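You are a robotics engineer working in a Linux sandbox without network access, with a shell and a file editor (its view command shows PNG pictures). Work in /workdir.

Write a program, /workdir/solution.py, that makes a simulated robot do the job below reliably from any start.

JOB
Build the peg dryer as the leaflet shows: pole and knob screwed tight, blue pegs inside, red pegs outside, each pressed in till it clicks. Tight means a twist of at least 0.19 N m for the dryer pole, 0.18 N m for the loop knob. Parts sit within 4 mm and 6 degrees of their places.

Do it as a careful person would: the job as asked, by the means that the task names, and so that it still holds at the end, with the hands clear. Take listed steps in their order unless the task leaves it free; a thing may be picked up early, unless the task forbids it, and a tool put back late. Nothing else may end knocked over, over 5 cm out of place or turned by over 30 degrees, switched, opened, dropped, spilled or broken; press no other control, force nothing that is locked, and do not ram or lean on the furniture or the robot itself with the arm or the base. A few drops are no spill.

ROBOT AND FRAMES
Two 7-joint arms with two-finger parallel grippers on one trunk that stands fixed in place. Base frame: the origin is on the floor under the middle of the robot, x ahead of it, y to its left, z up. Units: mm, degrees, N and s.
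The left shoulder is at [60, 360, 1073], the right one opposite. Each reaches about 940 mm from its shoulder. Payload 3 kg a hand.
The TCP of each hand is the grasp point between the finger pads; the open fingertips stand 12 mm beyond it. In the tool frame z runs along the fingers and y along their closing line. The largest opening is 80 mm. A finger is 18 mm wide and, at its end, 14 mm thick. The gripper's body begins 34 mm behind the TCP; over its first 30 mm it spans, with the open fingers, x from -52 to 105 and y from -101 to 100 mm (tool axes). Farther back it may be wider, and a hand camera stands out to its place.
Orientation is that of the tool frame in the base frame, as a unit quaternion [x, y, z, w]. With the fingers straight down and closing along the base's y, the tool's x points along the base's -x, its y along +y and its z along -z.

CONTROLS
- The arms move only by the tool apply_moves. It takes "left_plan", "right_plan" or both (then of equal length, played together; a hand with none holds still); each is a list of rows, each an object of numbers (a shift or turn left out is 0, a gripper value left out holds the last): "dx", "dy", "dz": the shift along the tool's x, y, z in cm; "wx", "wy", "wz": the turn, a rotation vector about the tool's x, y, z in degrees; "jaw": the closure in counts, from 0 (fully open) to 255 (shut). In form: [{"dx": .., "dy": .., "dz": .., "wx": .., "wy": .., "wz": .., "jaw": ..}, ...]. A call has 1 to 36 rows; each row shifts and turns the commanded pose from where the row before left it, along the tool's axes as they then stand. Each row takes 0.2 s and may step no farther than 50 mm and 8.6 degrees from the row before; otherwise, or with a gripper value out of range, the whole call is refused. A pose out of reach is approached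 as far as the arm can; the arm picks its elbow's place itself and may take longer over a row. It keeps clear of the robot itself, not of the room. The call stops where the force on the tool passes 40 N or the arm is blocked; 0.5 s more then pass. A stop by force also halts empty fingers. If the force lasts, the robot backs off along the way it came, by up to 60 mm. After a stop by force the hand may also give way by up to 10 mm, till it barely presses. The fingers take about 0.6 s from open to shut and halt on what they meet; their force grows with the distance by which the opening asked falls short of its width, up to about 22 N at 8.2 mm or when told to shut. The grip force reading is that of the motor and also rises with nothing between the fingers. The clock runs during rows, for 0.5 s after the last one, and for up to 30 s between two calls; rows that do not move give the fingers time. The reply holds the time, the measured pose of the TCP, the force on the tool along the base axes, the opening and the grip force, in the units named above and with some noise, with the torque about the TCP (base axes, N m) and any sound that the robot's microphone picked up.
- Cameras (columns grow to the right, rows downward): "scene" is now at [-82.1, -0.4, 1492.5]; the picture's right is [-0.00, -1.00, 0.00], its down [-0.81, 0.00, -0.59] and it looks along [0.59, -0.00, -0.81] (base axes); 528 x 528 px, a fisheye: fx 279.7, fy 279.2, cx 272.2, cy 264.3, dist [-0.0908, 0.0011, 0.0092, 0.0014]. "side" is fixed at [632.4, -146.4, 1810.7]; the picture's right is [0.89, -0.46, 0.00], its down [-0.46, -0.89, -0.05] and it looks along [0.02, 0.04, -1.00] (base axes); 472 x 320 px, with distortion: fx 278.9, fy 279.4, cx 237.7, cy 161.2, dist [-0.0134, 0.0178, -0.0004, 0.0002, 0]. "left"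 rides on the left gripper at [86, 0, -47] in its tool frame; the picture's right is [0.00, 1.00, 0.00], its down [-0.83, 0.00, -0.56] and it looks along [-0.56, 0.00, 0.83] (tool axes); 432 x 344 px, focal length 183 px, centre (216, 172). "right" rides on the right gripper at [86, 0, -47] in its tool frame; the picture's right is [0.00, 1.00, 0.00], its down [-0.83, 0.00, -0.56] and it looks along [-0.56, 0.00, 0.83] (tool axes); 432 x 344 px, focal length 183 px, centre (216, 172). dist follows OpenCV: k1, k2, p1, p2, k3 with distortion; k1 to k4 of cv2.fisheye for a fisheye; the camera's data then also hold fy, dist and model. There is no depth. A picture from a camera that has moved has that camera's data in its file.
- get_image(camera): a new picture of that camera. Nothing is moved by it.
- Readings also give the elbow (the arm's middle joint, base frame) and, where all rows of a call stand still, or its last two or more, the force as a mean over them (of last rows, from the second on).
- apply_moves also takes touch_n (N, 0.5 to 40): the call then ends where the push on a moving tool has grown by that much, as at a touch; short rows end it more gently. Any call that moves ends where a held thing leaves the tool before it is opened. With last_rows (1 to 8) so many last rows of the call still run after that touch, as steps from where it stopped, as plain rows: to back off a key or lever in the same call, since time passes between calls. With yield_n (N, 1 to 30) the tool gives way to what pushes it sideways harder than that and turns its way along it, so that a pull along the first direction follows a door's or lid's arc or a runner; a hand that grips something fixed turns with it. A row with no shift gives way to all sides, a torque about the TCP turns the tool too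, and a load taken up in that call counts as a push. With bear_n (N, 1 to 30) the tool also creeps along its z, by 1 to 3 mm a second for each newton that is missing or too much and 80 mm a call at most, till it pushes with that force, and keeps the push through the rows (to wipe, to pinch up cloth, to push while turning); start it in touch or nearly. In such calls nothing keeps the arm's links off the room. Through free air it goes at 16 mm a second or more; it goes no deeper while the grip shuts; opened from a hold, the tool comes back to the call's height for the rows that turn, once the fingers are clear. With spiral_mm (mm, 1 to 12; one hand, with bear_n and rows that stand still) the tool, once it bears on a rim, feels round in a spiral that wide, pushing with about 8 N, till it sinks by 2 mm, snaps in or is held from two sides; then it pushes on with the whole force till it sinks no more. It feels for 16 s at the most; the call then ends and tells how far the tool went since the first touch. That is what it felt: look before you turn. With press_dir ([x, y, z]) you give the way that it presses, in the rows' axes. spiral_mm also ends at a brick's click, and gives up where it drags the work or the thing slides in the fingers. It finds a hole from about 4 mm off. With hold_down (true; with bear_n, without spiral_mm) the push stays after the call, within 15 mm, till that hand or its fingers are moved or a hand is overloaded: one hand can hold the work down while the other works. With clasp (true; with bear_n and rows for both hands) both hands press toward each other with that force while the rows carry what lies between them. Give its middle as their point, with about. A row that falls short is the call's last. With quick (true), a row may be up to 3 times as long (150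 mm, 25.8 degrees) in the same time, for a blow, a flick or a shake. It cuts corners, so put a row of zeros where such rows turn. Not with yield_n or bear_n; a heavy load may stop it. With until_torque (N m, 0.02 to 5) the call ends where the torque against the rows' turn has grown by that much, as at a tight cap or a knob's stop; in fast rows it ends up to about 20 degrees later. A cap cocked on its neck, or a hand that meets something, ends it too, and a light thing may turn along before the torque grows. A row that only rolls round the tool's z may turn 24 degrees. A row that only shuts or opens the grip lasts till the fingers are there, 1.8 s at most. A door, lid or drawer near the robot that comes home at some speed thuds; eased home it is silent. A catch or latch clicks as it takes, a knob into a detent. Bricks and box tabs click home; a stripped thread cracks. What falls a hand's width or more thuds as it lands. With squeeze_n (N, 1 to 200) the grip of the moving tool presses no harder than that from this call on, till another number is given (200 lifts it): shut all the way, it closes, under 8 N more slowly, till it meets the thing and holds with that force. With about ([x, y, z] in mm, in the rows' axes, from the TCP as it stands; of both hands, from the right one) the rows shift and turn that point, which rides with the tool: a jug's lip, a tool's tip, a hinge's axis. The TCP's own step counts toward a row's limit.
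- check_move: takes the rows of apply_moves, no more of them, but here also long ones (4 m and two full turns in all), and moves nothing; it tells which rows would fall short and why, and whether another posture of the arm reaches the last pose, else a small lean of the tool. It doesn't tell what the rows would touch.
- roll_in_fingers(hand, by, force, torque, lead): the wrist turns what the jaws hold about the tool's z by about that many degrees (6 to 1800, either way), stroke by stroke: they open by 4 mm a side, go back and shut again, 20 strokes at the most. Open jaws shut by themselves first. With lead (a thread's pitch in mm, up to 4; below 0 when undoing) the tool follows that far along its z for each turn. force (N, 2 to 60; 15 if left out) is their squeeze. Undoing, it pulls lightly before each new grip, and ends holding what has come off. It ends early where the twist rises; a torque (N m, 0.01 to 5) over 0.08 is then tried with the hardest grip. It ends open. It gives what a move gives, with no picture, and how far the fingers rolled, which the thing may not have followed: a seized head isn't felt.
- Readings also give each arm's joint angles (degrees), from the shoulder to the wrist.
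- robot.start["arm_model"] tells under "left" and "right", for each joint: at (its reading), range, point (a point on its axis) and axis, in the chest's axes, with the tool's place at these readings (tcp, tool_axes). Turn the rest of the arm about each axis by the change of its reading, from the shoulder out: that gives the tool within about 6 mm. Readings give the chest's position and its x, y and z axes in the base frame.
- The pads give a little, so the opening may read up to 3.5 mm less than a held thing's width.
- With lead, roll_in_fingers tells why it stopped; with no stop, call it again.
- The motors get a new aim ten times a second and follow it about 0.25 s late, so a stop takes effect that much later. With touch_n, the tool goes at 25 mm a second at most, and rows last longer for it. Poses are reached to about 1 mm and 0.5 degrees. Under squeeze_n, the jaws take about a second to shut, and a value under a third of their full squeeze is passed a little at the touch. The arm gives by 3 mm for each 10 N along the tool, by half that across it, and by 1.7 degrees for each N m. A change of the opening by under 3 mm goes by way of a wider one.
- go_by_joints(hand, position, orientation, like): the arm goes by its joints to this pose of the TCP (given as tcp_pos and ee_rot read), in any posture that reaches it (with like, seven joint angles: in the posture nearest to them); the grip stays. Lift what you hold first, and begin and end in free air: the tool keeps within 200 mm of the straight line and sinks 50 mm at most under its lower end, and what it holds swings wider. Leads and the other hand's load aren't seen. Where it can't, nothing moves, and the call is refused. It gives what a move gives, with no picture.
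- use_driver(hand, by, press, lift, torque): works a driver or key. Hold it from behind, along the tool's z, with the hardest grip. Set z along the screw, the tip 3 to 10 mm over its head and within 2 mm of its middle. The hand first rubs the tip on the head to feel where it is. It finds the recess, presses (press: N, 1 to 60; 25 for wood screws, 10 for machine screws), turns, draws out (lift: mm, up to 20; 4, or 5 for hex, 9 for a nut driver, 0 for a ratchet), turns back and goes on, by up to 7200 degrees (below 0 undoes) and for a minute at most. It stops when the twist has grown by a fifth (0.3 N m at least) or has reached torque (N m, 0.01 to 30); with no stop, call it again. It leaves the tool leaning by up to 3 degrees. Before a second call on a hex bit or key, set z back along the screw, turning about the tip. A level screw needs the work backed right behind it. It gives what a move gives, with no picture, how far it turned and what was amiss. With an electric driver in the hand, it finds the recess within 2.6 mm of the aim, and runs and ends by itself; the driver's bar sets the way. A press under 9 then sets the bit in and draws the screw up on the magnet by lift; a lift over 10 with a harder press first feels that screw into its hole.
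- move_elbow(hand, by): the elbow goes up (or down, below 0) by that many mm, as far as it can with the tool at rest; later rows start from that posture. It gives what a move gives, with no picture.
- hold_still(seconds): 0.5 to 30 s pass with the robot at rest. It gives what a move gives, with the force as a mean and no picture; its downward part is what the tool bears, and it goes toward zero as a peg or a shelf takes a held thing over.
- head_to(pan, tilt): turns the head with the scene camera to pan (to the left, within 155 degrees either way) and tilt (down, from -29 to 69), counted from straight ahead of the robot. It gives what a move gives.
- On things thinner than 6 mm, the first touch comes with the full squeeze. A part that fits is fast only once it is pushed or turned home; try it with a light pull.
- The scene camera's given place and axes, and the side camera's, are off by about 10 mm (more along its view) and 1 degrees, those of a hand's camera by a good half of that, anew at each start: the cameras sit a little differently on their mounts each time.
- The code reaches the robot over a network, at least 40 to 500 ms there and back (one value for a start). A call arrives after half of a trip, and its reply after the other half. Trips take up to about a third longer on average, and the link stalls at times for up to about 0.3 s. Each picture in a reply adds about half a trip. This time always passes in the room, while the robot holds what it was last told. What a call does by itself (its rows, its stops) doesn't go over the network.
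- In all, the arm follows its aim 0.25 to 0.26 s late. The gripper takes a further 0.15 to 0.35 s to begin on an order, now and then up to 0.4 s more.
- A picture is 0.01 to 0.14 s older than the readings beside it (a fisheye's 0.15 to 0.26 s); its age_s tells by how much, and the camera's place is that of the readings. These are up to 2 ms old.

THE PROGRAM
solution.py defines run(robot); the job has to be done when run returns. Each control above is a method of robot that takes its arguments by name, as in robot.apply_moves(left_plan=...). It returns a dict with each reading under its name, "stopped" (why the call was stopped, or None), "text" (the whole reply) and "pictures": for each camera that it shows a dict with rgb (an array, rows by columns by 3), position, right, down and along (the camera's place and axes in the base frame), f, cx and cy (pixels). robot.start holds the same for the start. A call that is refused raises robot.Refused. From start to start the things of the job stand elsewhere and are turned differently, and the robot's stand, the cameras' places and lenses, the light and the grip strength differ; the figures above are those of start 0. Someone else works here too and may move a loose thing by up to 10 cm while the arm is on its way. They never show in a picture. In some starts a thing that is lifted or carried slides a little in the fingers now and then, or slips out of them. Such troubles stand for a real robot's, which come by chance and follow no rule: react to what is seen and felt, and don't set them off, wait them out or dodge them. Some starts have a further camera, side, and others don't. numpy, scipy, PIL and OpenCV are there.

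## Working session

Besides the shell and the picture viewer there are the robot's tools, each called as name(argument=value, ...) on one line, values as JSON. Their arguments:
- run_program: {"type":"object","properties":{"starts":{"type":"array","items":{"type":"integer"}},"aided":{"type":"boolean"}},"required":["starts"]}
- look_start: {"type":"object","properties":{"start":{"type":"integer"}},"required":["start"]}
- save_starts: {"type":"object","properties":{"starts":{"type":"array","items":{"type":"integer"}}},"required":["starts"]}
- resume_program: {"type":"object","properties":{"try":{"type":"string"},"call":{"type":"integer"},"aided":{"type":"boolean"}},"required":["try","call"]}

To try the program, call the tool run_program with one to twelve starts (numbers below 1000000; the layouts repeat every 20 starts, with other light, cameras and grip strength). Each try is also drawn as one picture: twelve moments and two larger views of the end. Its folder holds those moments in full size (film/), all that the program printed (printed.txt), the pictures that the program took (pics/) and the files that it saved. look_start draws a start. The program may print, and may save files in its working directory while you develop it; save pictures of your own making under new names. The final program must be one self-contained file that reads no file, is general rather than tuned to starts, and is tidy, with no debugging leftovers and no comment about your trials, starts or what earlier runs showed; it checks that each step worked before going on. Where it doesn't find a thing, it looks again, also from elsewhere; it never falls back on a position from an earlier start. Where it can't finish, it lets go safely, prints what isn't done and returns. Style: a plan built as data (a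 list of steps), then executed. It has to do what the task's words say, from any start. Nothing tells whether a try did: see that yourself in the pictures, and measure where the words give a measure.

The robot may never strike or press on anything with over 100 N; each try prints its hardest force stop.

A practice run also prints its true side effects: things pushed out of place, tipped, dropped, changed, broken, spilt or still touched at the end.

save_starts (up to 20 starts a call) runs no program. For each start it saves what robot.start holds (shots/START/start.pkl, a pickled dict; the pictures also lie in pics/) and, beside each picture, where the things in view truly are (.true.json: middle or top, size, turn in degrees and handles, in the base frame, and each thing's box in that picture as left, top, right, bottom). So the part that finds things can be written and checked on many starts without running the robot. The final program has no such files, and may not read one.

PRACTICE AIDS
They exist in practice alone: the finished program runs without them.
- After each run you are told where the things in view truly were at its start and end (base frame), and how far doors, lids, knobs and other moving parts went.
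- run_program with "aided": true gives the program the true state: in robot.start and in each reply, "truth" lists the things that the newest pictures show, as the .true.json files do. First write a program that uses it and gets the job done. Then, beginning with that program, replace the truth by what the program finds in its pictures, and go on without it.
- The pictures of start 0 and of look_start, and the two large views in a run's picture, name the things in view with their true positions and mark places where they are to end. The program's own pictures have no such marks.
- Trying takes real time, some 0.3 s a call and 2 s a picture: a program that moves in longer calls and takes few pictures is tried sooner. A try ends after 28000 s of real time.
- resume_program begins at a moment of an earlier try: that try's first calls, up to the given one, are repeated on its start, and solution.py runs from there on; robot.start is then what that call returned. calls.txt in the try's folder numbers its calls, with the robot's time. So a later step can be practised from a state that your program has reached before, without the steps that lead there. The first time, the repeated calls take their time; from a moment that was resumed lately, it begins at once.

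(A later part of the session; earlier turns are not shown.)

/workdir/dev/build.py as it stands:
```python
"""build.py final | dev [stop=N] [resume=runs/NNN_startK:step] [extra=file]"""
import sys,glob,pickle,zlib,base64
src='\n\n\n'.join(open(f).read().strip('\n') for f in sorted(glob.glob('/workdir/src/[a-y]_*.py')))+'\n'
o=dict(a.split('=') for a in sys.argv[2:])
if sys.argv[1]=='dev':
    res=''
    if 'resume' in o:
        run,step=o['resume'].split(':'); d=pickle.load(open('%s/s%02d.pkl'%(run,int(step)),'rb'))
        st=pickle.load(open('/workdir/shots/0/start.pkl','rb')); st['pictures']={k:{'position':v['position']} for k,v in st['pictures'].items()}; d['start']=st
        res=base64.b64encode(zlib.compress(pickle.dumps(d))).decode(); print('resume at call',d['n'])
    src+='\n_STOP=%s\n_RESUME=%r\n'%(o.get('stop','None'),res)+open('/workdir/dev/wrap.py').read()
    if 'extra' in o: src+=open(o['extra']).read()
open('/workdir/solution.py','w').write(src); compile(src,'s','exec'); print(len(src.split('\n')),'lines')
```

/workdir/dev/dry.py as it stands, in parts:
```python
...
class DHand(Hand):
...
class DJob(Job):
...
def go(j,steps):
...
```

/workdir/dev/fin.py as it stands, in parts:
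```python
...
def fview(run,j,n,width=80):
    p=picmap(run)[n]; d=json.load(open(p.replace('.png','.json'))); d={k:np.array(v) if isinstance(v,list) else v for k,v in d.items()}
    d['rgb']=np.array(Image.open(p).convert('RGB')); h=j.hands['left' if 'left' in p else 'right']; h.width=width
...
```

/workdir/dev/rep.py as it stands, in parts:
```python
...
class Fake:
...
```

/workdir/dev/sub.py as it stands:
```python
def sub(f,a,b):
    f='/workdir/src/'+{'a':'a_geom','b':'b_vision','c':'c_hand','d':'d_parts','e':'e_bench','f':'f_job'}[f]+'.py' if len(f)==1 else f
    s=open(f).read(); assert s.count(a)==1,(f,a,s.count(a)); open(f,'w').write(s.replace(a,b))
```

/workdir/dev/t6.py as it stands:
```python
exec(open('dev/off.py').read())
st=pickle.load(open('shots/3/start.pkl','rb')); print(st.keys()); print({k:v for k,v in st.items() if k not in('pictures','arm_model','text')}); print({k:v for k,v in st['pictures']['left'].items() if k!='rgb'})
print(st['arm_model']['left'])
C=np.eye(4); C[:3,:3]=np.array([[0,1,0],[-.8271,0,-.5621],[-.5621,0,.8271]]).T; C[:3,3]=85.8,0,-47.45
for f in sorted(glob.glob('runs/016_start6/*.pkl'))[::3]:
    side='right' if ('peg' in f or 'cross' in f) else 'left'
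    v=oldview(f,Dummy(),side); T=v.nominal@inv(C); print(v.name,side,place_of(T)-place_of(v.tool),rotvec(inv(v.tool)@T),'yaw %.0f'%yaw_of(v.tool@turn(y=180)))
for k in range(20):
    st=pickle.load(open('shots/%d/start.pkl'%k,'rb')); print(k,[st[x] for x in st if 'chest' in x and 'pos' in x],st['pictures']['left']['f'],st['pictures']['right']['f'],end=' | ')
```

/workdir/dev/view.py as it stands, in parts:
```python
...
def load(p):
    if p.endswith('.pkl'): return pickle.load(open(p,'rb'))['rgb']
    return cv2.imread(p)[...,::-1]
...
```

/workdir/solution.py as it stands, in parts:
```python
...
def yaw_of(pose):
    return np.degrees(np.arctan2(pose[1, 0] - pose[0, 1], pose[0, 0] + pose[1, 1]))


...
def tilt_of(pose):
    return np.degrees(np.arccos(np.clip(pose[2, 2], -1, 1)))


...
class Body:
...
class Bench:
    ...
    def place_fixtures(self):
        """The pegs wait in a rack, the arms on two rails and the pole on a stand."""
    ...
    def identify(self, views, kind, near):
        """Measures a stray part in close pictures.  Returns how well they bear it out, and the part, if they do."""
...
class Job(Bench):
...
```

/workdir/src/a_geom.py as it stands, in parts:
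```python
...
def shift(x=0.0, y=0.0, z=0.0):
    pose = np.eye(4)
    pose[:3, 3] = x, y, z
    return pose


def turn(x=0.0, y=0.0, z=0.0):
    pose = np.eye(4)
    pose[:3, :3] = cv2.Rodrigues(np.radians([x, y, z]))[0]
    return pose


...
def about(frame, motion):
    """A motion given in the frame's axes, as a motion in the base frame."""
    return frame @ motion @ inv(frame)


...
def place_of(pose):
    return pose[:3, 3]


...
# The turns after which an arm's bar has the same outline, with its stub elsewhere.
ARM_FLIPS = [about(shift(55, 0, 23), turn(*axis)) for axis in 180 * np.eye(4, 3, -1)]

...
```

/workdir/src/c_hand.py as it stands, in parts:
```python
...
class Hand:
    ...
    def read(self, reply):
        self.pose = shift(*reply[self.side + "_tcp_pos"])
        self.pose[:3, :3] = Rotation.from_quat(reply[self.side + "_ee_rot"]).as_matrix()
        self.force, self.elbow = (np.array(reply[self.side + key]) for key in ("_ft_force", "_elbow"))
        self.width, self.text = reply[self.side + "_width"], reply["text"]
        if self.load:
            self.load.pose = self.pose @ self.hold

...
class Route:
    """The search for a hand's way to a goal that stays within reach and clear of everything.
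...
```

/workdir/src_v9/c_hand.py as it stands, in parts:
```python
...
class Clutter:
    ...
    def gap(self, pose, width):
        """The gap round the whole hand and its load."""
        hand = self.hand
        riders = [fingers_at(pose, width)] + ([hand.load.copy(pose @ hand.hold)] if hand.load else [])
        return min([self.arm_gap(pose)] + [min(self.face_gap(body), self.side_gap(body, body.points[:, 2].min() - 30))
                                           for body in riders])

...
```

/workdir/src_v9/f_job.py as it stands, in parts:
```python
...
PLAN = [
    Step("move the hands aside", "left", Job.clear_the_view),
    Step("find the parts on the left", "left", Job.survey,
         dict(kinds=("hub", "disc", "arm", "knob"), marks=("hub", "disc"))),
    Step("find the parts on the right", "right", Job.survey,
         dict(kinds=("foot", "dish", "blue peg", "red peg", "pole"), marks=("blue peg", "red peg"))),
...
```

```bash
cd /workdir; cat > /tmp/ed2.py <<'EOF'
exec(open('/workdir/dev/sub.py').read())
sub('a','''ARM_FLIPS = [about(shift(55, 0, 23), turn(*axis)) for axis in 180 * np.eye(4, 3, -1)]''','''ARM_FLIPS = [about(shift(55, 0, 23), flip) for flip in (turn(), turn(x=180), turn(y=180), turn(z=180))]''')
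EOF
python3 /tmp/ed2.py; nproc; cat > /tmp/dry_t.py <<'EOF'
import sys
args=sys.argv[1:]; sys.argv=['x']
exec(open('/workdir/dev/dry.py').read())
import collections
_pl=Route.plain
cnt=collections.Counter()
def _p(s,m):
    t=time.time(); r=_pl(s,m); wide=len(s.gap.keywords['slides'])>0
    if s.hand.load:
        cnt[(s.hand.load.kind,wide,m,bool(r))]+=1
        if len(args)==1: print('   route',s.hand.load.kind,wide,m,bool(r),'ends gaps',[round(g) for _,g in s.gaps],r and [np.round(place_of(p)).astype(int).tolist() for p in [s.ends[0]]+r],'%.1fs'%(time.time()-t))
    return r
Route.plain=_p
for n in map(int,args):
    j=DJob(n); DHand.clock=0; t=time.time(); cnt.clear(); ok=go(j,enumerate(PLAN)); print('layout',n,ok,'set-downs',j.moves,'clock %.0f cpu %.0f'%(DHand.clock,time.time()-t),{k:v for k,v in cnt.items() if not (k[1] and k[3])},flush=True)
EOF
python3 /tmp/dry_t.py 8; cat /tmp/d131.py; cat /tmp/d131b.py
```

```text
2
   route foot True 15 True ends gaps [-18, -3] [[750, -16, 786], [660, -30, 801]] 0.1s
   route dish True 15 True ends gaps [-17, 15] [[795, -174, 775], [642, 36, 856], [642, 36, 826]] 0.3s
   route pole True 15 True ends gaps [15, 26] [[828, -390, 956], [828, -390, 966], [660, -30, 1039], [660, -30, 979]] 0.4s
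   route hub True 15 True ends gaps [-6, 13] [[617, 146, 785], [617, 146, 935], [660, -30, 1049], [660, -30, 1019]] 0.4s
   route arm True 15 True ends gaps [-3, 2] [[701, 300, 804], [701, 300, 864], [692, -46, 1000], [692, -46, 990]] 0.3s
   route arm True 15 True ends gaps [-3, 2] [[753, 301, 804], [753, 301, 864], [628, -14, 1000], [628, -14, 990]] 0.4s
   route arm True 15 True ends gaps [-5, 2] [[805, 302, 793], [805, 302, 853], [676, 2, 990]] 0.4s
   route arm True 15 True ends gaps [-10, 8] [[857, 271, 788], [805, 270, 823]] 0.2s
   route arm True 15 True ends gaps [-5, 2] [[805, 302, 793], [805, 302, 1003], [644, -62, 1050], [644, -62, 990]] 1.0s
   route disc True 15 True ends gaps [-6, 14] [[615, 241, 772], [615, 241, 922], [660, -30, 1016], [660, -30, 1006]] 0.4s
   route knob True 15 True ends gaps [-3, 14] [[613, 331, 774], [613, 331, 834], [660, -30, 1018], [660, -30, 1008]] 0.5s
   route blue peg True 15 True ends gaps [7, 16] [[663, -260, 896], [663, -260, 956], [725, -63, 1049], [725, -63, 1039]] 0.3s
   route blue peg True 15 True ends gaps [8, 16] [[617, -261, 896], [617, -261, 1046], [595, 3, 1039]] 0.4s
   route blue peg True 15 True ends gaps [7, 16] [[618, -306, 896], [618, -306, 1076], [693, 35, 1099], [693, 35, 1039]] 0.7s
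   route blue peg True 15 True ends gaps [7, 16] [[619, -351, 896], [627, -95, 1099], [627, -95, 1039]] 0.3s
   route red peg True 15 True ends gaps [-2, 16] [[662, -215, 886], [662, -215, 946], [766, -84, 1049], [766, -84, 1039]] 0.2s
   route red peg True 15 True ends gaps [8, 16] [[617, -216, 896], [617, -216, 1046], [554, 24, 1039]] 0.2s
   route red peg True 15 True ends gaps [8, 16] [[663, -305, 898], [663, -305, 1018], [714, 76, 1101], [714, 76, 1041]] 0.7s
   route red peg True 15 True ends gaps [7, 16] [[664, -350, 896], [664, -350, 906], [606, -136, 1069], [606, -136, 1039]] 0.2s
layout 8 True set-downs 1 clock 925 cpu 20 {}
exec(open('/workdir/dev/dry.py').read())
j=DJob(11); i4=[i for i,s in enumerate(PLAN) if s.title=='put arm 4 in'][0]
assert go(j,list(enumerate(PLAN))[:i4])
arm=[p for p in j.loose if p.kind=='arm'][0]
print([(b.kind,b.middle.round(),yaw_of(b.pose)) for b in j.fixtures])
for side in (90,-90):
    arm.pose=shift(580,-196,j.table)@turn(z=-114)@grounded('arm',turn(x=side)); print(side,'stub tip',place_of(arm.pose))
pickle.dump(([(b.kind,b.pose) for b in j.loose],{k:b.pose for k,b in j.built.items()},{k:h.aim for k,h in j.hands.items()},j.spot),open('/tmp/d131.pkl','wb'))
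exec(open('/workdir/dev/dry.py').read())
lo,bu,aims,spot=pickle.load(open('/tmp/d131.pkl','rb'))
j=DJob(11); j.loose=[Body(*d) for d in lo]; j.built={k:Body(SEATS[k].kind,p) for k,p in bu.items()}; j.spot=spot; j.hand=j.user=j.hands['left']; j.fast={'pole'}
for k,h in j.hands.items(): h.aim=h.pose=aims[k]
arm=[p for p in j.loose if p.kind=='arm'][0]
for b in j.fixtures+[p for p in j.loose if 'peg' in p.kind]: 
    if b.kind!='rails': b.pose=shift(-1.5,-0.5)@b.pose
print('clear',arm.clearance(j.bodies))
def report():
  for h in j.hands.values():
    c=j.clutter(h,arm); rows=[]
    for g in grasps(arm):
        t=arm.pose@g.approach; f=fingers_at(t,g.opening)
        rows.append((j.taking(c,arm,g),g.cost,min(h.slack(t),h.slack(t@shift(z=-60))),c.arm_gap(t),c.side_gap(f,f.points[:,2].min()+3),c.face_gap(f),h.yaw(t),lean_of(t),*place_of(g.pose)))
    rows=np.array(rows); print(h.side,len(rows),'takeable',np.isfinite(rows[:,0]).sum(),'slack ok',(rows[:,2]>1.5).sum())
    r=rows[rows[:,2]>1.5]; print(r[np.argsort(-np.minimum(r[:,3],r[:,4]))][:6])
report()
VERB=True
i4=[i for i,s in enumerate(PLAN) if s.title=='put arm 4 in'][0]
print(go(j,[(i4,PLAN[i4])])); report()
```

```bash
cd /workdir; (python3 /tmp/dry_t.py 0 1 2 3 4 5 6 7 9 10 > /tmp/dryA.txt 2>&1 &); python3 /tmp/dry_t.py 11 12 13 14 15 16 17 18 19 > /tmp/dryB.txt 2>&1; sleep 30; cat /tmp/dryA.txt /tmp/dryB.txt; cat dev/fin.py; cat dev/restock.py; cat dev/bench.py | head -60
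```

```text
layout 0 True set-downs 1 clock 927 cpu 20 {}
layout 1 True set-downs 1 clock 925 cpu 19 {}
layout 2 True set-downs 1 clock 926 cpu 19 {}
layout 3 True set-downs 1 clock 926 cpu 18 {}
layout 4 True set-downs 1 clock 926 cpu 20 {}
layout 5 True set-downs 1 clock 926 cpu 19 {}
layout 6 True set-downs 1 clock 926 cpu 19 {}
layout 7 True set-downs 1 clock 926 cpu 18 {}
layout 9 True set-downs 1 clock 925 cpu 19 {}
layout 10 True set-downs 1 clock 926 cpu 21 {}
layout 11 True set-downs 1 clock 925 cpu 19 {}
layout 12 True set-downs 1 clock 928 cpu 19 {}
layout 13 True set-downs 1 clock 926 cpu 19 {}
layout 14 True set-downs 1 clock 927 cpu 18 {}
layout 15 True set-downs 1 clock 924 cpu 20 {}
layout 16 True set-downs 1 clock 927 cpu 19 {}
layout 17 True set-downs 1 clock 926 cpu 19 {}
layout 18 True set-downs 1 clock 926 cpu 18 {}
layout 19 True set-downs 1 clock 927 cpu 18 {}
"""views from the pictures of a run of the final program"""
exec(open('/workdir/dev/rep.py').read().split("if __name__")[0])
import json
from PIL import Image
def picmap(run):
    calls=[l.split() for l in open('/workdir/runs/'+run+'/calls.txt')]
    gets=[int(c[0]) for c in calls if c[-1]=='get_image']
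    return dict(zip(gets,[p for p in sorted(glob.glob('/workdir/runs/'+run+'/pics/*.png')) if not p.split('/')[-1].startswith('000')]))
def fview(run,j,n,width=80):
    p=picmap(run)[n]; d=json.load(open(p.replace('.png','.json'))); d={k:np.array(v) if isinstance(v,list) else v for k,v in d.items()}
    d['rgb']=np.array(Image.open(p).convert('RGB')); h=j.hands['left' if 'left' in p else 'right']; h.width=width
    nom=shift(*(d['position']+getattr(h,'offset',0))); nom[:3,:3]=Rotation.from_matrix(np.array([d[k] for k in('right','down','along')]).T).as_matrix()
    v=View(h,d,nom@inv(CAMERA)); v.raw=d['rgb']; v.name=str(n); v.truth=None; return v
"""restock.py run kind view... : guesses (and with near=x,y,z identify) on recorded views"""
exec(open('/workdir/dev/rep.py').read().split("if __name__")[0])
run,kind=sys.argv[1:3]; ns=[int(a) for a in sys.argv[3:] if '=' not in a]; o={k:eval(v) for k,v in (a.split('=') for a in sys.argv[3:] if '=' in a)}
j,_=load(run,ns[-1]); vs=[load(run,n,job=j)[1] for n in ns]; t=time.time()
def d(b): return '%s t%.0f'%(np.round(b.middle).astype(int),tilt_of(b.pose))
if 'near' in o:
    _p=polish
    def polish(*a):
        r=_p(*a); print('  %.2f'%r[0],d(r[1]),'overlap' if overlaps(r[1],j.bodies) else '',end=';'); return r
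    n=len(j.loose); j.identify(vs,kind,np.array(o['near'])); print('\n',d(j.loose[-1]) if len(j.loose)>n else None)
else: print(['%.2f %s'%(s,d(b)) for s,b in j.guesses(vs,kind)[:8]])
print('%.0fs'%(time.time()-t))
"""bench.py out : rank of the true stray among the guesses, for all recorded stray searches"""
exec(open('/workdir/dev/rep.py').read().split("if __name__")[0])
import re
NAMES={'foot':'weighted foot','dish':'drip dish','pole':'dryer pole','hub':'square hub','arm':'dryer arm','disc':'lock disc','knob':'loop knob','blue peg':'fork peg','red peg':'fork peg'}
cases=[]
for f in sorted(glob.glob('runs/02[1-9]_*/printed.txt')+glob.glob('runs/031_*/printed.txt')):
    run=f.split('/')[1]; L=open(f).read().split('\n'); step=0; ns=[]
    for i,l in enumerate(L):
        if l.startswith('== STEP'): step=int(l.split()[2])
        m=re.match(r'  #(\d+) look',l)
        if m: ns.append(int(m.group(1))); continue
        m=re.match(r'    search (.*?) [\d.]+s',l)
        if m and step>=3 and ns: cases.append((run,m.group(1),ns,L[i+1].startswith(('    polish','    identify'))))
        if l.startswith('    '): ns=[]
part,parts=int(sys.argv[1]),int(sys.argv[2])
for run,kind,ns,close in cases[part::parts]:
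    try: j,v=load(run,ns[-1]); vs=[load(run,n,job=j)[1] for n in ns]
    except Exception as e: continue
    true=[np.array(t['centre']) for v in vs for t in v.truth or [] if t['name']==NAMES[kind] and all(norm(b.middle-t['centre'])>14 for b in j.bodies if NAMES.get(b.kind)==NAMES[kind])]
    if not true or true[-1][2]<700: continue
    true=true[-1]; t=time.time()
    g=j.guesses(vs,kind,true if close else None); pts=[]
    if close: rank=next((i for i,(s,b) in enumerate(g) if norm(b.middle-true)<15),None); sc=g[rank][0] if rank is not None else 0
    else:
        for s,b in g:
            if all(norm(b.middle-p)>45 for _,p in pts): pts.append((s,b.middle))
        rank=next((i for i,(s,p) in enumerate(pts) if norm(p-true)<45),None); sc=pts[rank][0] if rank is not None else 0
    print(run,ns[0],kind.replace(' ','_'),'close' if close else 'wide',true.astype(int).tolist(),'rank',rank,'%.2f'%sc,'%.0fs'%(time.time()-t),flush=True)
```

```bash
cd /workdir; ls -lt /tmp/*.py | head; cat /tmp/t6.py | head -50; cat runs/035_start131/printed.txt | head -60; cat dev/fsurvey.py
```

```text
-rw-r--r-- 1 agent agent   802 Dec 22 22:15 /tmp/dry_t.py
-rw-r--r-- 1 agent agent   252 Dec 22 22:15 /tmp/ed2.py
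-rw-r--r-- 1 agent agent  4600 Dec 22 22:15 /tmp/ed1.py
-rw-r--r-- 1 agent agent  2129 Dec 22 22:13 /tmp/a.py
-rw-r--r-- 1 agent agent  1179 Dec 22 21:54 /tmp/d131b.py
-rw-r--r-- 1 agent agent   575 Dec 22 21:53 /tmp/d131.py
-rw-r--r-- 1 agent agent  1424 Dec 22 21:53 /tmp/e.py
-rw-r--r-- 1 agent agent   375 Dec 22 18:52 /tmp/cmp.py
-rw-r--r-- 1 agent agent   566 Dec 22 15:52 /tmp/t6.py
-rw-r--r-- 1 agent agent  1406 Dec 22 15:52 /tmp/e3.py
exec(open('/workdir/dev/rep.py').read().split("if __name__")[0])
run='026_start31'
def vs(ns):
    j,v=load(run,ns[0]); return j,[v]+[load(run,n,job=j)[1] for n in ns[1:]]
for ns in ([220,222],[232,234],[242,244],[254,256],[267,269]):
    j,views=vs(ns); j.hand=views[0].hand
    print(ns,['%.2f@%s t%.0f'%(s,np.round(b.middle),tilt_of(b.pose)) for s,b in j.guesses(views,'disc')[:5]])
for ns in ([236,238,240],[271]):
    j,views=vs(ns); j.hand=views[0].hand
    q,b=j.identify(views,'disc',np.array([664,54,763.]))
    print(ns,q,b and (b.middle,tilt_of(b.pose)))
done: move the hands aside
done: find the parts on the left
done: find the parts on the right
done: look for parts that are still missing
done: stand the foot within reach
done: lay the dish on the foot
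start the pole on its thread: the part slipped out of the fingers
done: start the pole on its thread
done: screw the pole down
done: tighten the pole
done: measure the pole
put the hub on: the part slipped out of the fingers
done: put the hub on
put arm 1 in: the fingers met something on the way to the arm
put arm 1 in: the arm is no longer where it was
done: put arm 1 in
done: put arm 2 in
put arm 3 in: the part slipped out of the fingers
done: put arm 3 in
put arm 4 in: the part slipped out of the fingers
put arm 4 in: the arm 4 does not sit in its place
put arm 4 in: no arm is to be seen where it can be gripped
put arm 4 in: no arm is to be seen where it can be gripped
put arm 4 in: no arm is to be seen where it can be gripped
put arm 4 in: no arm is to be seen where it can be gripped
put arm 4 in: no arm is to be seen where it can be gripped
put arm 4 in: no arm is to be seen where it can be gripped
put arm 4 in: no arm is to be seen where it can be gripped
put arm 4 in: no arm is to be seen where it can be gripped
Not done: put arm 4 in; lay the disc on; start the knob on its thread; screw the knob down; tighten the knob; measure the arms; press in the blue peg on arm 1; press in the blue peg on arm 2; press in the blue peg on arm 3; press in the blue peg on arm 4; press in the red peg on arm 1; press in the red peg on arm 2; press in the red peg on arm 3; press in the red peg on arm 4; take the hands away
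"""replays the surveys of final-build runs: fsurvey.py run..."""
exec(open('/workdir/dev/fin.py').read())
def truth(run):
    n=int(run.split('start')[1])%20
    return n
def survey(run,sides=(1,2),verbose=True):
    m=picmap(run); r=Fake(); r.start=dict(_st); j=Job(r); out={}
    for i in sides:
        side=PLAN[i].hand; h=j.hand=j.hands[side]; ns=[n for n,p in m.items() if side in p.split('/')[-1]][:8]
        h.offset=np.zeros(3); vs=[fview(run,j,n) for n in ns]; out[side]=vs
        j.outlooks=lambda: iter([vs[:2]]); j.look_round=lambda *a: vs[2:]
        try: j.survey(**PLAN[i].details)
        except Trouble as e: print('TROUBLE',e)
        if verbose:
            print(run,side,'mount',show(h.mount),'table %.1f'%j.table,{k:j.missing(k) for k in PLAN[i].details['kinds'] if j.missing(k)})
            print('    ',' '.join('%s%s'%(b.kind[:4],np.round(b.middle,1)) for b in j.loose if b.kind in PLAN[i].details['kinds'] and 'peg' not in b.kind))
    return j,out
if sys.argv[0].endswith('fsurvey.py'):
    for run in sys.argv[1:]: survey(run)
```

```bash
cd /workdir; cat /tmp/e.py; echo ------; cat /tmp/a.py
```

```text
exec(open('/workdir/dev/sub.py').read())
sub('c','''        self.offset = place_of(self.pose @ CAMERA) - robot.start["pictures"][side]["position"]
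''','')
sub('c','''        self.offset += 0.15 * np.clip(place_of(self.pose @ CAMERA) - picture["position"] - self.offset, -0.5, 0.5)
        nominal = shift(*(picture["position"] + self.offset))
        axes = np.array([picture[key] for key in ("right", "down", "along")]).T
        nominal[:3, :3] = Rotation.from_matrix(axes).as_matrix()
        return View(self, picture, nominal)
''','''        axes = np.array([picture[key] for key in ("right", "down", "along")]).T
        tool = self.pose.copy()
        tool[:3, :3] = Rotation.from_matrix(axes @ CAMERA[:3, :3].T).as_matrix()
        return View(self, picture, tool)
''')
sub('b','''    def __init__(self, hand, picture, nominal):
        self.hand, self.nominal, self.tool = hand, nominal, nominal @ inv(CAMERA)
''','''    def __init__(self, hand, picture, tool):
        self.hand, self.tool, self.nominal = hand, tool, tool @ CAMERA
''')
sub('/workdir/dev/wrap.py',"offset=h.offset.copy(), ","")
sub('/workdir/dev/wrap.py',"('mount', 'offset', 'aim',","('mount', 'aim',")
sub('/workdir/dev/wrap.py',"'offset', v[0].hand.offset, ","")
sub('/workdir/dev/fin.py',"shift(*(d['position']+h.offset))","shift(*(d['position']+getattr(h,'offset',0)))")
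sub('/workdir/dev/fin.py',"View(h,d,nom)","View(h,d,nom@inv(CAMERA))")
------
exec(open('/workdir/dev/fin.py').read())
import re
FLIPS=[about(shift(55,0,23),turn(*a)) for a in np.vstack([np.zeros(3),180*np.eye(3)])]
def margins(vs,arm,others): return np.array([polish(vs,arm.copy(arm.pose@f),others,True)[0] for f in FLIPS])
mode=sys.argv[1]
if mode=='131':
    mount,homes,pose,table=pickle.load(open('/tmp/f131.pkl','rb')); j=Job(Fake()); j.hands['left'].mount=mount; j.table=table; j.loose=[Body(*h) for h in homes]; j.place_fixtures(); j.loose=[]
    for ns,w in (((322,324,326,328),80),((322,),80),((324,),80),((326,),80),((328,),80),((331,),38),((333,),38)):
        print(ns,margins([fview('035_start131',j,n,w) for n in ns],Body('arm',pose),j.bodies))
    sys.exit()
for f in sorted(glob.glob('runs/02[1-9]_*/printed.txt')+glob.glob('runs/031_*/printed.txt')):
    run=f.split('/')[1]; L=open(f).read().split('\n'); ns=[]; last=None
    for i,l in enumerate(L):
        m=re.match(r'  #(\d+) look',l)
        if m: ns.append(int(m.group(1))); continue
        if l.startswith('    search arm'): last=ns
        try:
            if mode=='id' and l.startswith('    identify') and ' arm ' in l:
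                j,v=load(run,last[-1],'after'); vs=[load(run,n,job=j)[1] for n in last]
                p=np.array([float(x) for x in re.search(r'arm \[(.*?)\]',l).group(1).split()]); arm=[b for b in j.loose if b.kind=='arm' and norm(b.middle-p)<3]
                if arm: q=margins(vs,arm[0],[b for b in j.bodies if b is not arm[0]]); print(run,last,'tilt %.0f'%tilt_of(arm[0].pose),q,'margin %.3f'%(q[0]-q[1:].max()),flush=True)
            if mode=='loc' and l.startswith('    locate arm'):
                j,v=load(run,ns[-1],'after'); arm=[b for b in j.loose if b.kind=='arm' and norm(b.middle-place_of(v.tool))<130]
                if arm and not j.hand.load:
                    arm=min(arm,key=lambda b:norm((b.pose@shift(18,0,23))[:2,3]-(v.tool@shift(z=60))[:2,3])); q=margins([v],arm,[b for b in j.bodies if b is not arm]); print(run,ns[-1],'tilt %.0f'%tilt_of(arm.pose),q,'margin %.3f'%(q[0]-q[1:].max()),flush=True)
        except FileNotFoundError: pass
        if l.startswith('    '): ns=[]
```

```bash
cd /workdir; cat > /tmp/b.py <<'EOF'
exec(open('/workdir/dev/fin.py').read())
mount,homes,pose,table=pickle.load(open('/tmp/f131.pkl','rb')); j=Job(Fake()); j.hand=j.hands['left']; j.hand.mount=mount; j.table=table; j.loose=[Body(*h) for h in homes]; j.place_fixtures(); j.loose=[]
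vs=[fview('035_start131',j,n,80) for n in (322,324,326,328)]
t=time.time(); q,b=j.identify(vs,'arm',Body('arm',pose).middle); print(q,b.middle,tilt_of(b.pose),yaw_of(b.pose),'true',tilt_of(pose),Body('arm',pose).middle,place_of(pose),place_of(b.pose),time.time()-t)
EOF
python3 /tmp/b.py; python3 dev/build.py final; awk 'length>120' solution.py; cp solution.py dev/final_v10.py; rm -rf src_v10; cp -r src src_v10
```

```text
0.9937930297211327 [773.8  317.62 779.64] 163.91344247526203 68.31454770984138 true 163.9231661740385 [773.8  317.62 779.64] [751.51 369.95 779.53] [751.52 369.95 779.52] 20.740823984146118
2041 lines
```

run_program(starts=[125,131])

```text
start 125: the program ran to its end; ended at 837 s after 343 calls; force stops 0; side effects: none; picture: runs/039_start125/film.png
truly, at the start (base frame, mm): weighted foot middle [763.0, -32.0, 767.0], turned -89.0 degrees; drip dish middle [827.0, -256.0, 758.0], turned -89.0 degrees; square hub middle [629.0, 130.0, 760.0], turned -89.0 degrees; lock disc middle [628.0, 225.0, 753.0], turned -89.0 degrees; dryer arm middle [714.0, 247.0, 766.0], turned -89.0 degrees; dryer arm middle [766.0, 248.0, 766.0], turned -89.0 degrees; dryer arm middle [818.0, 249.0, 766.0], turned -89.0 degrees; dryer arm middle [870.0, 250.0, 766.0], turned -89.0 degrees; dryer pole middle [841.0, -406.0, 855.0], turned -89.0 degrees; loop knob middle [626.0, 315.0, 770.0], turned -89.0 degrees; fork peg middle [632.0, -367.0, 790.0], turned -89.0 degrees; fork peg middle [677.0, -367.0, 790.0], turned -89.0 degrees; fork peg middle [630.0, -277.0, 790.0], turned -89.0 degrees; fork peg middle [674.0, -232.0, 790.0], turned -89.0 degrees; fork peg middle [631.0, -322.0, 790.0], turned -89.0 degrees; fork peg middle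 [676.0, -322.0, 790.0], turned -89.0 degrees
truly, at the end (base frame, mm): weighted foot middle [655.0, -35.0, 767.0], turned -100.0 degrees; drip dish middle [654.0, -36.0, 772.0], turned -99.0 degrees; square hub middle [655.0, -36.0, 922.0], turned -117.0 degrees; lock disc middle [655.0, -35.0, 949.0], turned -96.0 degrees; dryer arm middle [720.0, -69.0, 931.0], turned -27.0 degrees; dryer arm middle [590.0, -2.0, 930.0], turned 153.0 degrees; dryer arm middle [688.0, 29.0, 930.0], turned 63.0 degrees; dryer arm middle [622.0, -102.0, 930.0], turned -116.0 degrees; dryer pole middle [655.0, -35.0, 870.0], turned -55.0 degrees; loop knob middle [655.0, -35.0, 975.0], turned 5.0 degrees; fork peg middle [622.0, -102.0, 924.0], turned -115.0 degrees; fork peg middle [602.0, -143.0, 924.0], turned -85.0 degrees; fork peg middle [590.0, -2.0, 924.0], turned -116.0 degrees; fork peg middle [761.0, -89.0, 924.0], turned -86.0 degrees; fork peg middle [688.0, 29.0, 924.0], turned -116.0 degrees; fork peg middle [708.0, 71.0, 924.0], turned -100.0 degrees
done: move the hands aside
done: find the parts on the left
done: find the parts on the right
done: look for parts that are still missing
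done: stand the foot within reach
done: lay the dish on the foot
done: start the pole on its thread
done: screw the pole down
done: tighten the pole
done: measure the pole
done: put the hub on
done: put arm 1 in
done: put arm 2 in
done: put arm 3 in
done: put arm 4 in
done: lay the disc on
done: start the knob on its thread
done: screw the knob down
done: tighten the knob
done: measure the arms
done: press in the blue peg on arm 1
done: press in the blue peg on arm 2
done: press in the blue peg on arm 3
done: press in the blue peg on arm 4
done: press in the red peg on arm 1
done: press in the red peg on arm 2
done: press in the red peg on arm 3
done: press in the red peg on arm 4
done: take the hands away

start 131: the program ran to its end; ended at 854 s after 360 calls; force stops 0; side effects: none; picture: runs/039_start131/film.png
truly, at the start (base frame, mm): weighted foot middle [764.0, -22.0, 767.0], turned -90.0 degrees; drip dish middle [824.0, -247.0, 758.0], turned -90.0 degrees; square hub middle [634.0, 143.0, 760.0], turned -90.0 degrees; lock disc middle [635.0, 238.0, 753.0], turned -90.0 degrees; dryer arm middle [722.0, 258.0, 766.0], turned -90.0 degrees; dryer arm middle [774.0, 258.0, 766.0], turned -90.0 degrees; dryer arm middle [826.0, 258.0, 766.0], turned -90.0 degrees; dryer arm middle [878.0, 258.0, 766.0], turned -90.0 degrees; dryer pole middle [834.0, -397.0, 855.0], turned -90.0 degrees; loop knob middle [635.0, 328.0, 770.0], turned -90.0 degrees; fork peg middle [626.0, -355.0, 790.0], turned -90.0 degrees; fork peg middle [671.0, -355.0, 790.0], turned -90.0 degrees; fork peg middle [627.0, -265.0, 790.0], turned -90.0 degrees; fork peg middle [672.0, -220.0, 790.0], turned -90.0 degrees; fork peg middle [626.0, -310.0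, 790.0], turned -90.0 degrees; fork peg middle [671.0, -310.0, 790.0], turned -90.0 degrees
truly, at the end (base frame, mm): weighted foot middle [661.0, -28.0, 767.0], turned -92.0 degrees; drip dish middle [662.0, -27.0, 772.0], turned -90.0 degrees; square hub middle [662.0, -28.0, 922.0], turned -118.0 degrees; lock disc middle [662.0, -28.0, 949.0], turned -98.0 degrees; dryer arm middle [726.0, -63.0, 931.0], turned -28.0 degrees; dryer arm middle [597.0, 5.0, 931.0], turned 153.0 degrees; dryer arm middle [696.0, 36.0, 931.0], turned 62.0 degrees; dryer arm middle [627.0, -93.0, 931.0], turned -118.0 degrees; dryer pole middle [661.0, -28.0, 870.0], turned -58.0 degrees; loop knob middle [661.0, -28.0, 975.0], turned 3.0 degrees; fork peg middle [627.0, -93.0, 924.0], turned -118.0 degrees; fork peg middle [606.0, -134.0, 924.0], turned -88.0 degrees; fork peg middle [597.0, 5.0, 924.0], turned -118.0 degrees; fork peg middle [767.0, -85.0, 924.0], turned -88.0 degrees; fork peg middle [696.0, 36.0, 924.0], turned -118.0 degrees; fork peg middle [718.0, 77.0, 924.0], turned -100.0 degrees
done: move the hands aside
done: find the parts on the left
done: find the parts on the right
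done: look for parts that are still missing
done: stand the foot within reach
done: lay the dish on the foot
done: start the pole on its thread
done: screw the pole down
done: tighten the pole
done: measure the pole
put the hub on: the hub is no longer where it was
done: put the hub on
done: put arm 1 in
done: put arm 2 in
done: put arm 3 in
done: put arm 4 in
done: lay the disc on
done: start the knob on its thread
done: screw the knob down
done: tighten the knob
done: measure the arms
done: press in the blue peg on arm 1
done: press in the blue peg on arm 2
done: press in the blue peg on arm 3
done: press in the blue peg on arm 4
done: press in the red peg on arm 1
done: press in the red peg on arm 2
done: press in the red peg on arm 3
done: press in the red peg on arm 4
done: take the hands away
```

```bash
cd /workdir; cmp solution.py dev/final_v10.py && echo same; ls runs | tail -5; pgrep -af python | head
```

```text
same
035_start131
036_start128
037_start128
039_start125
039_start131
```

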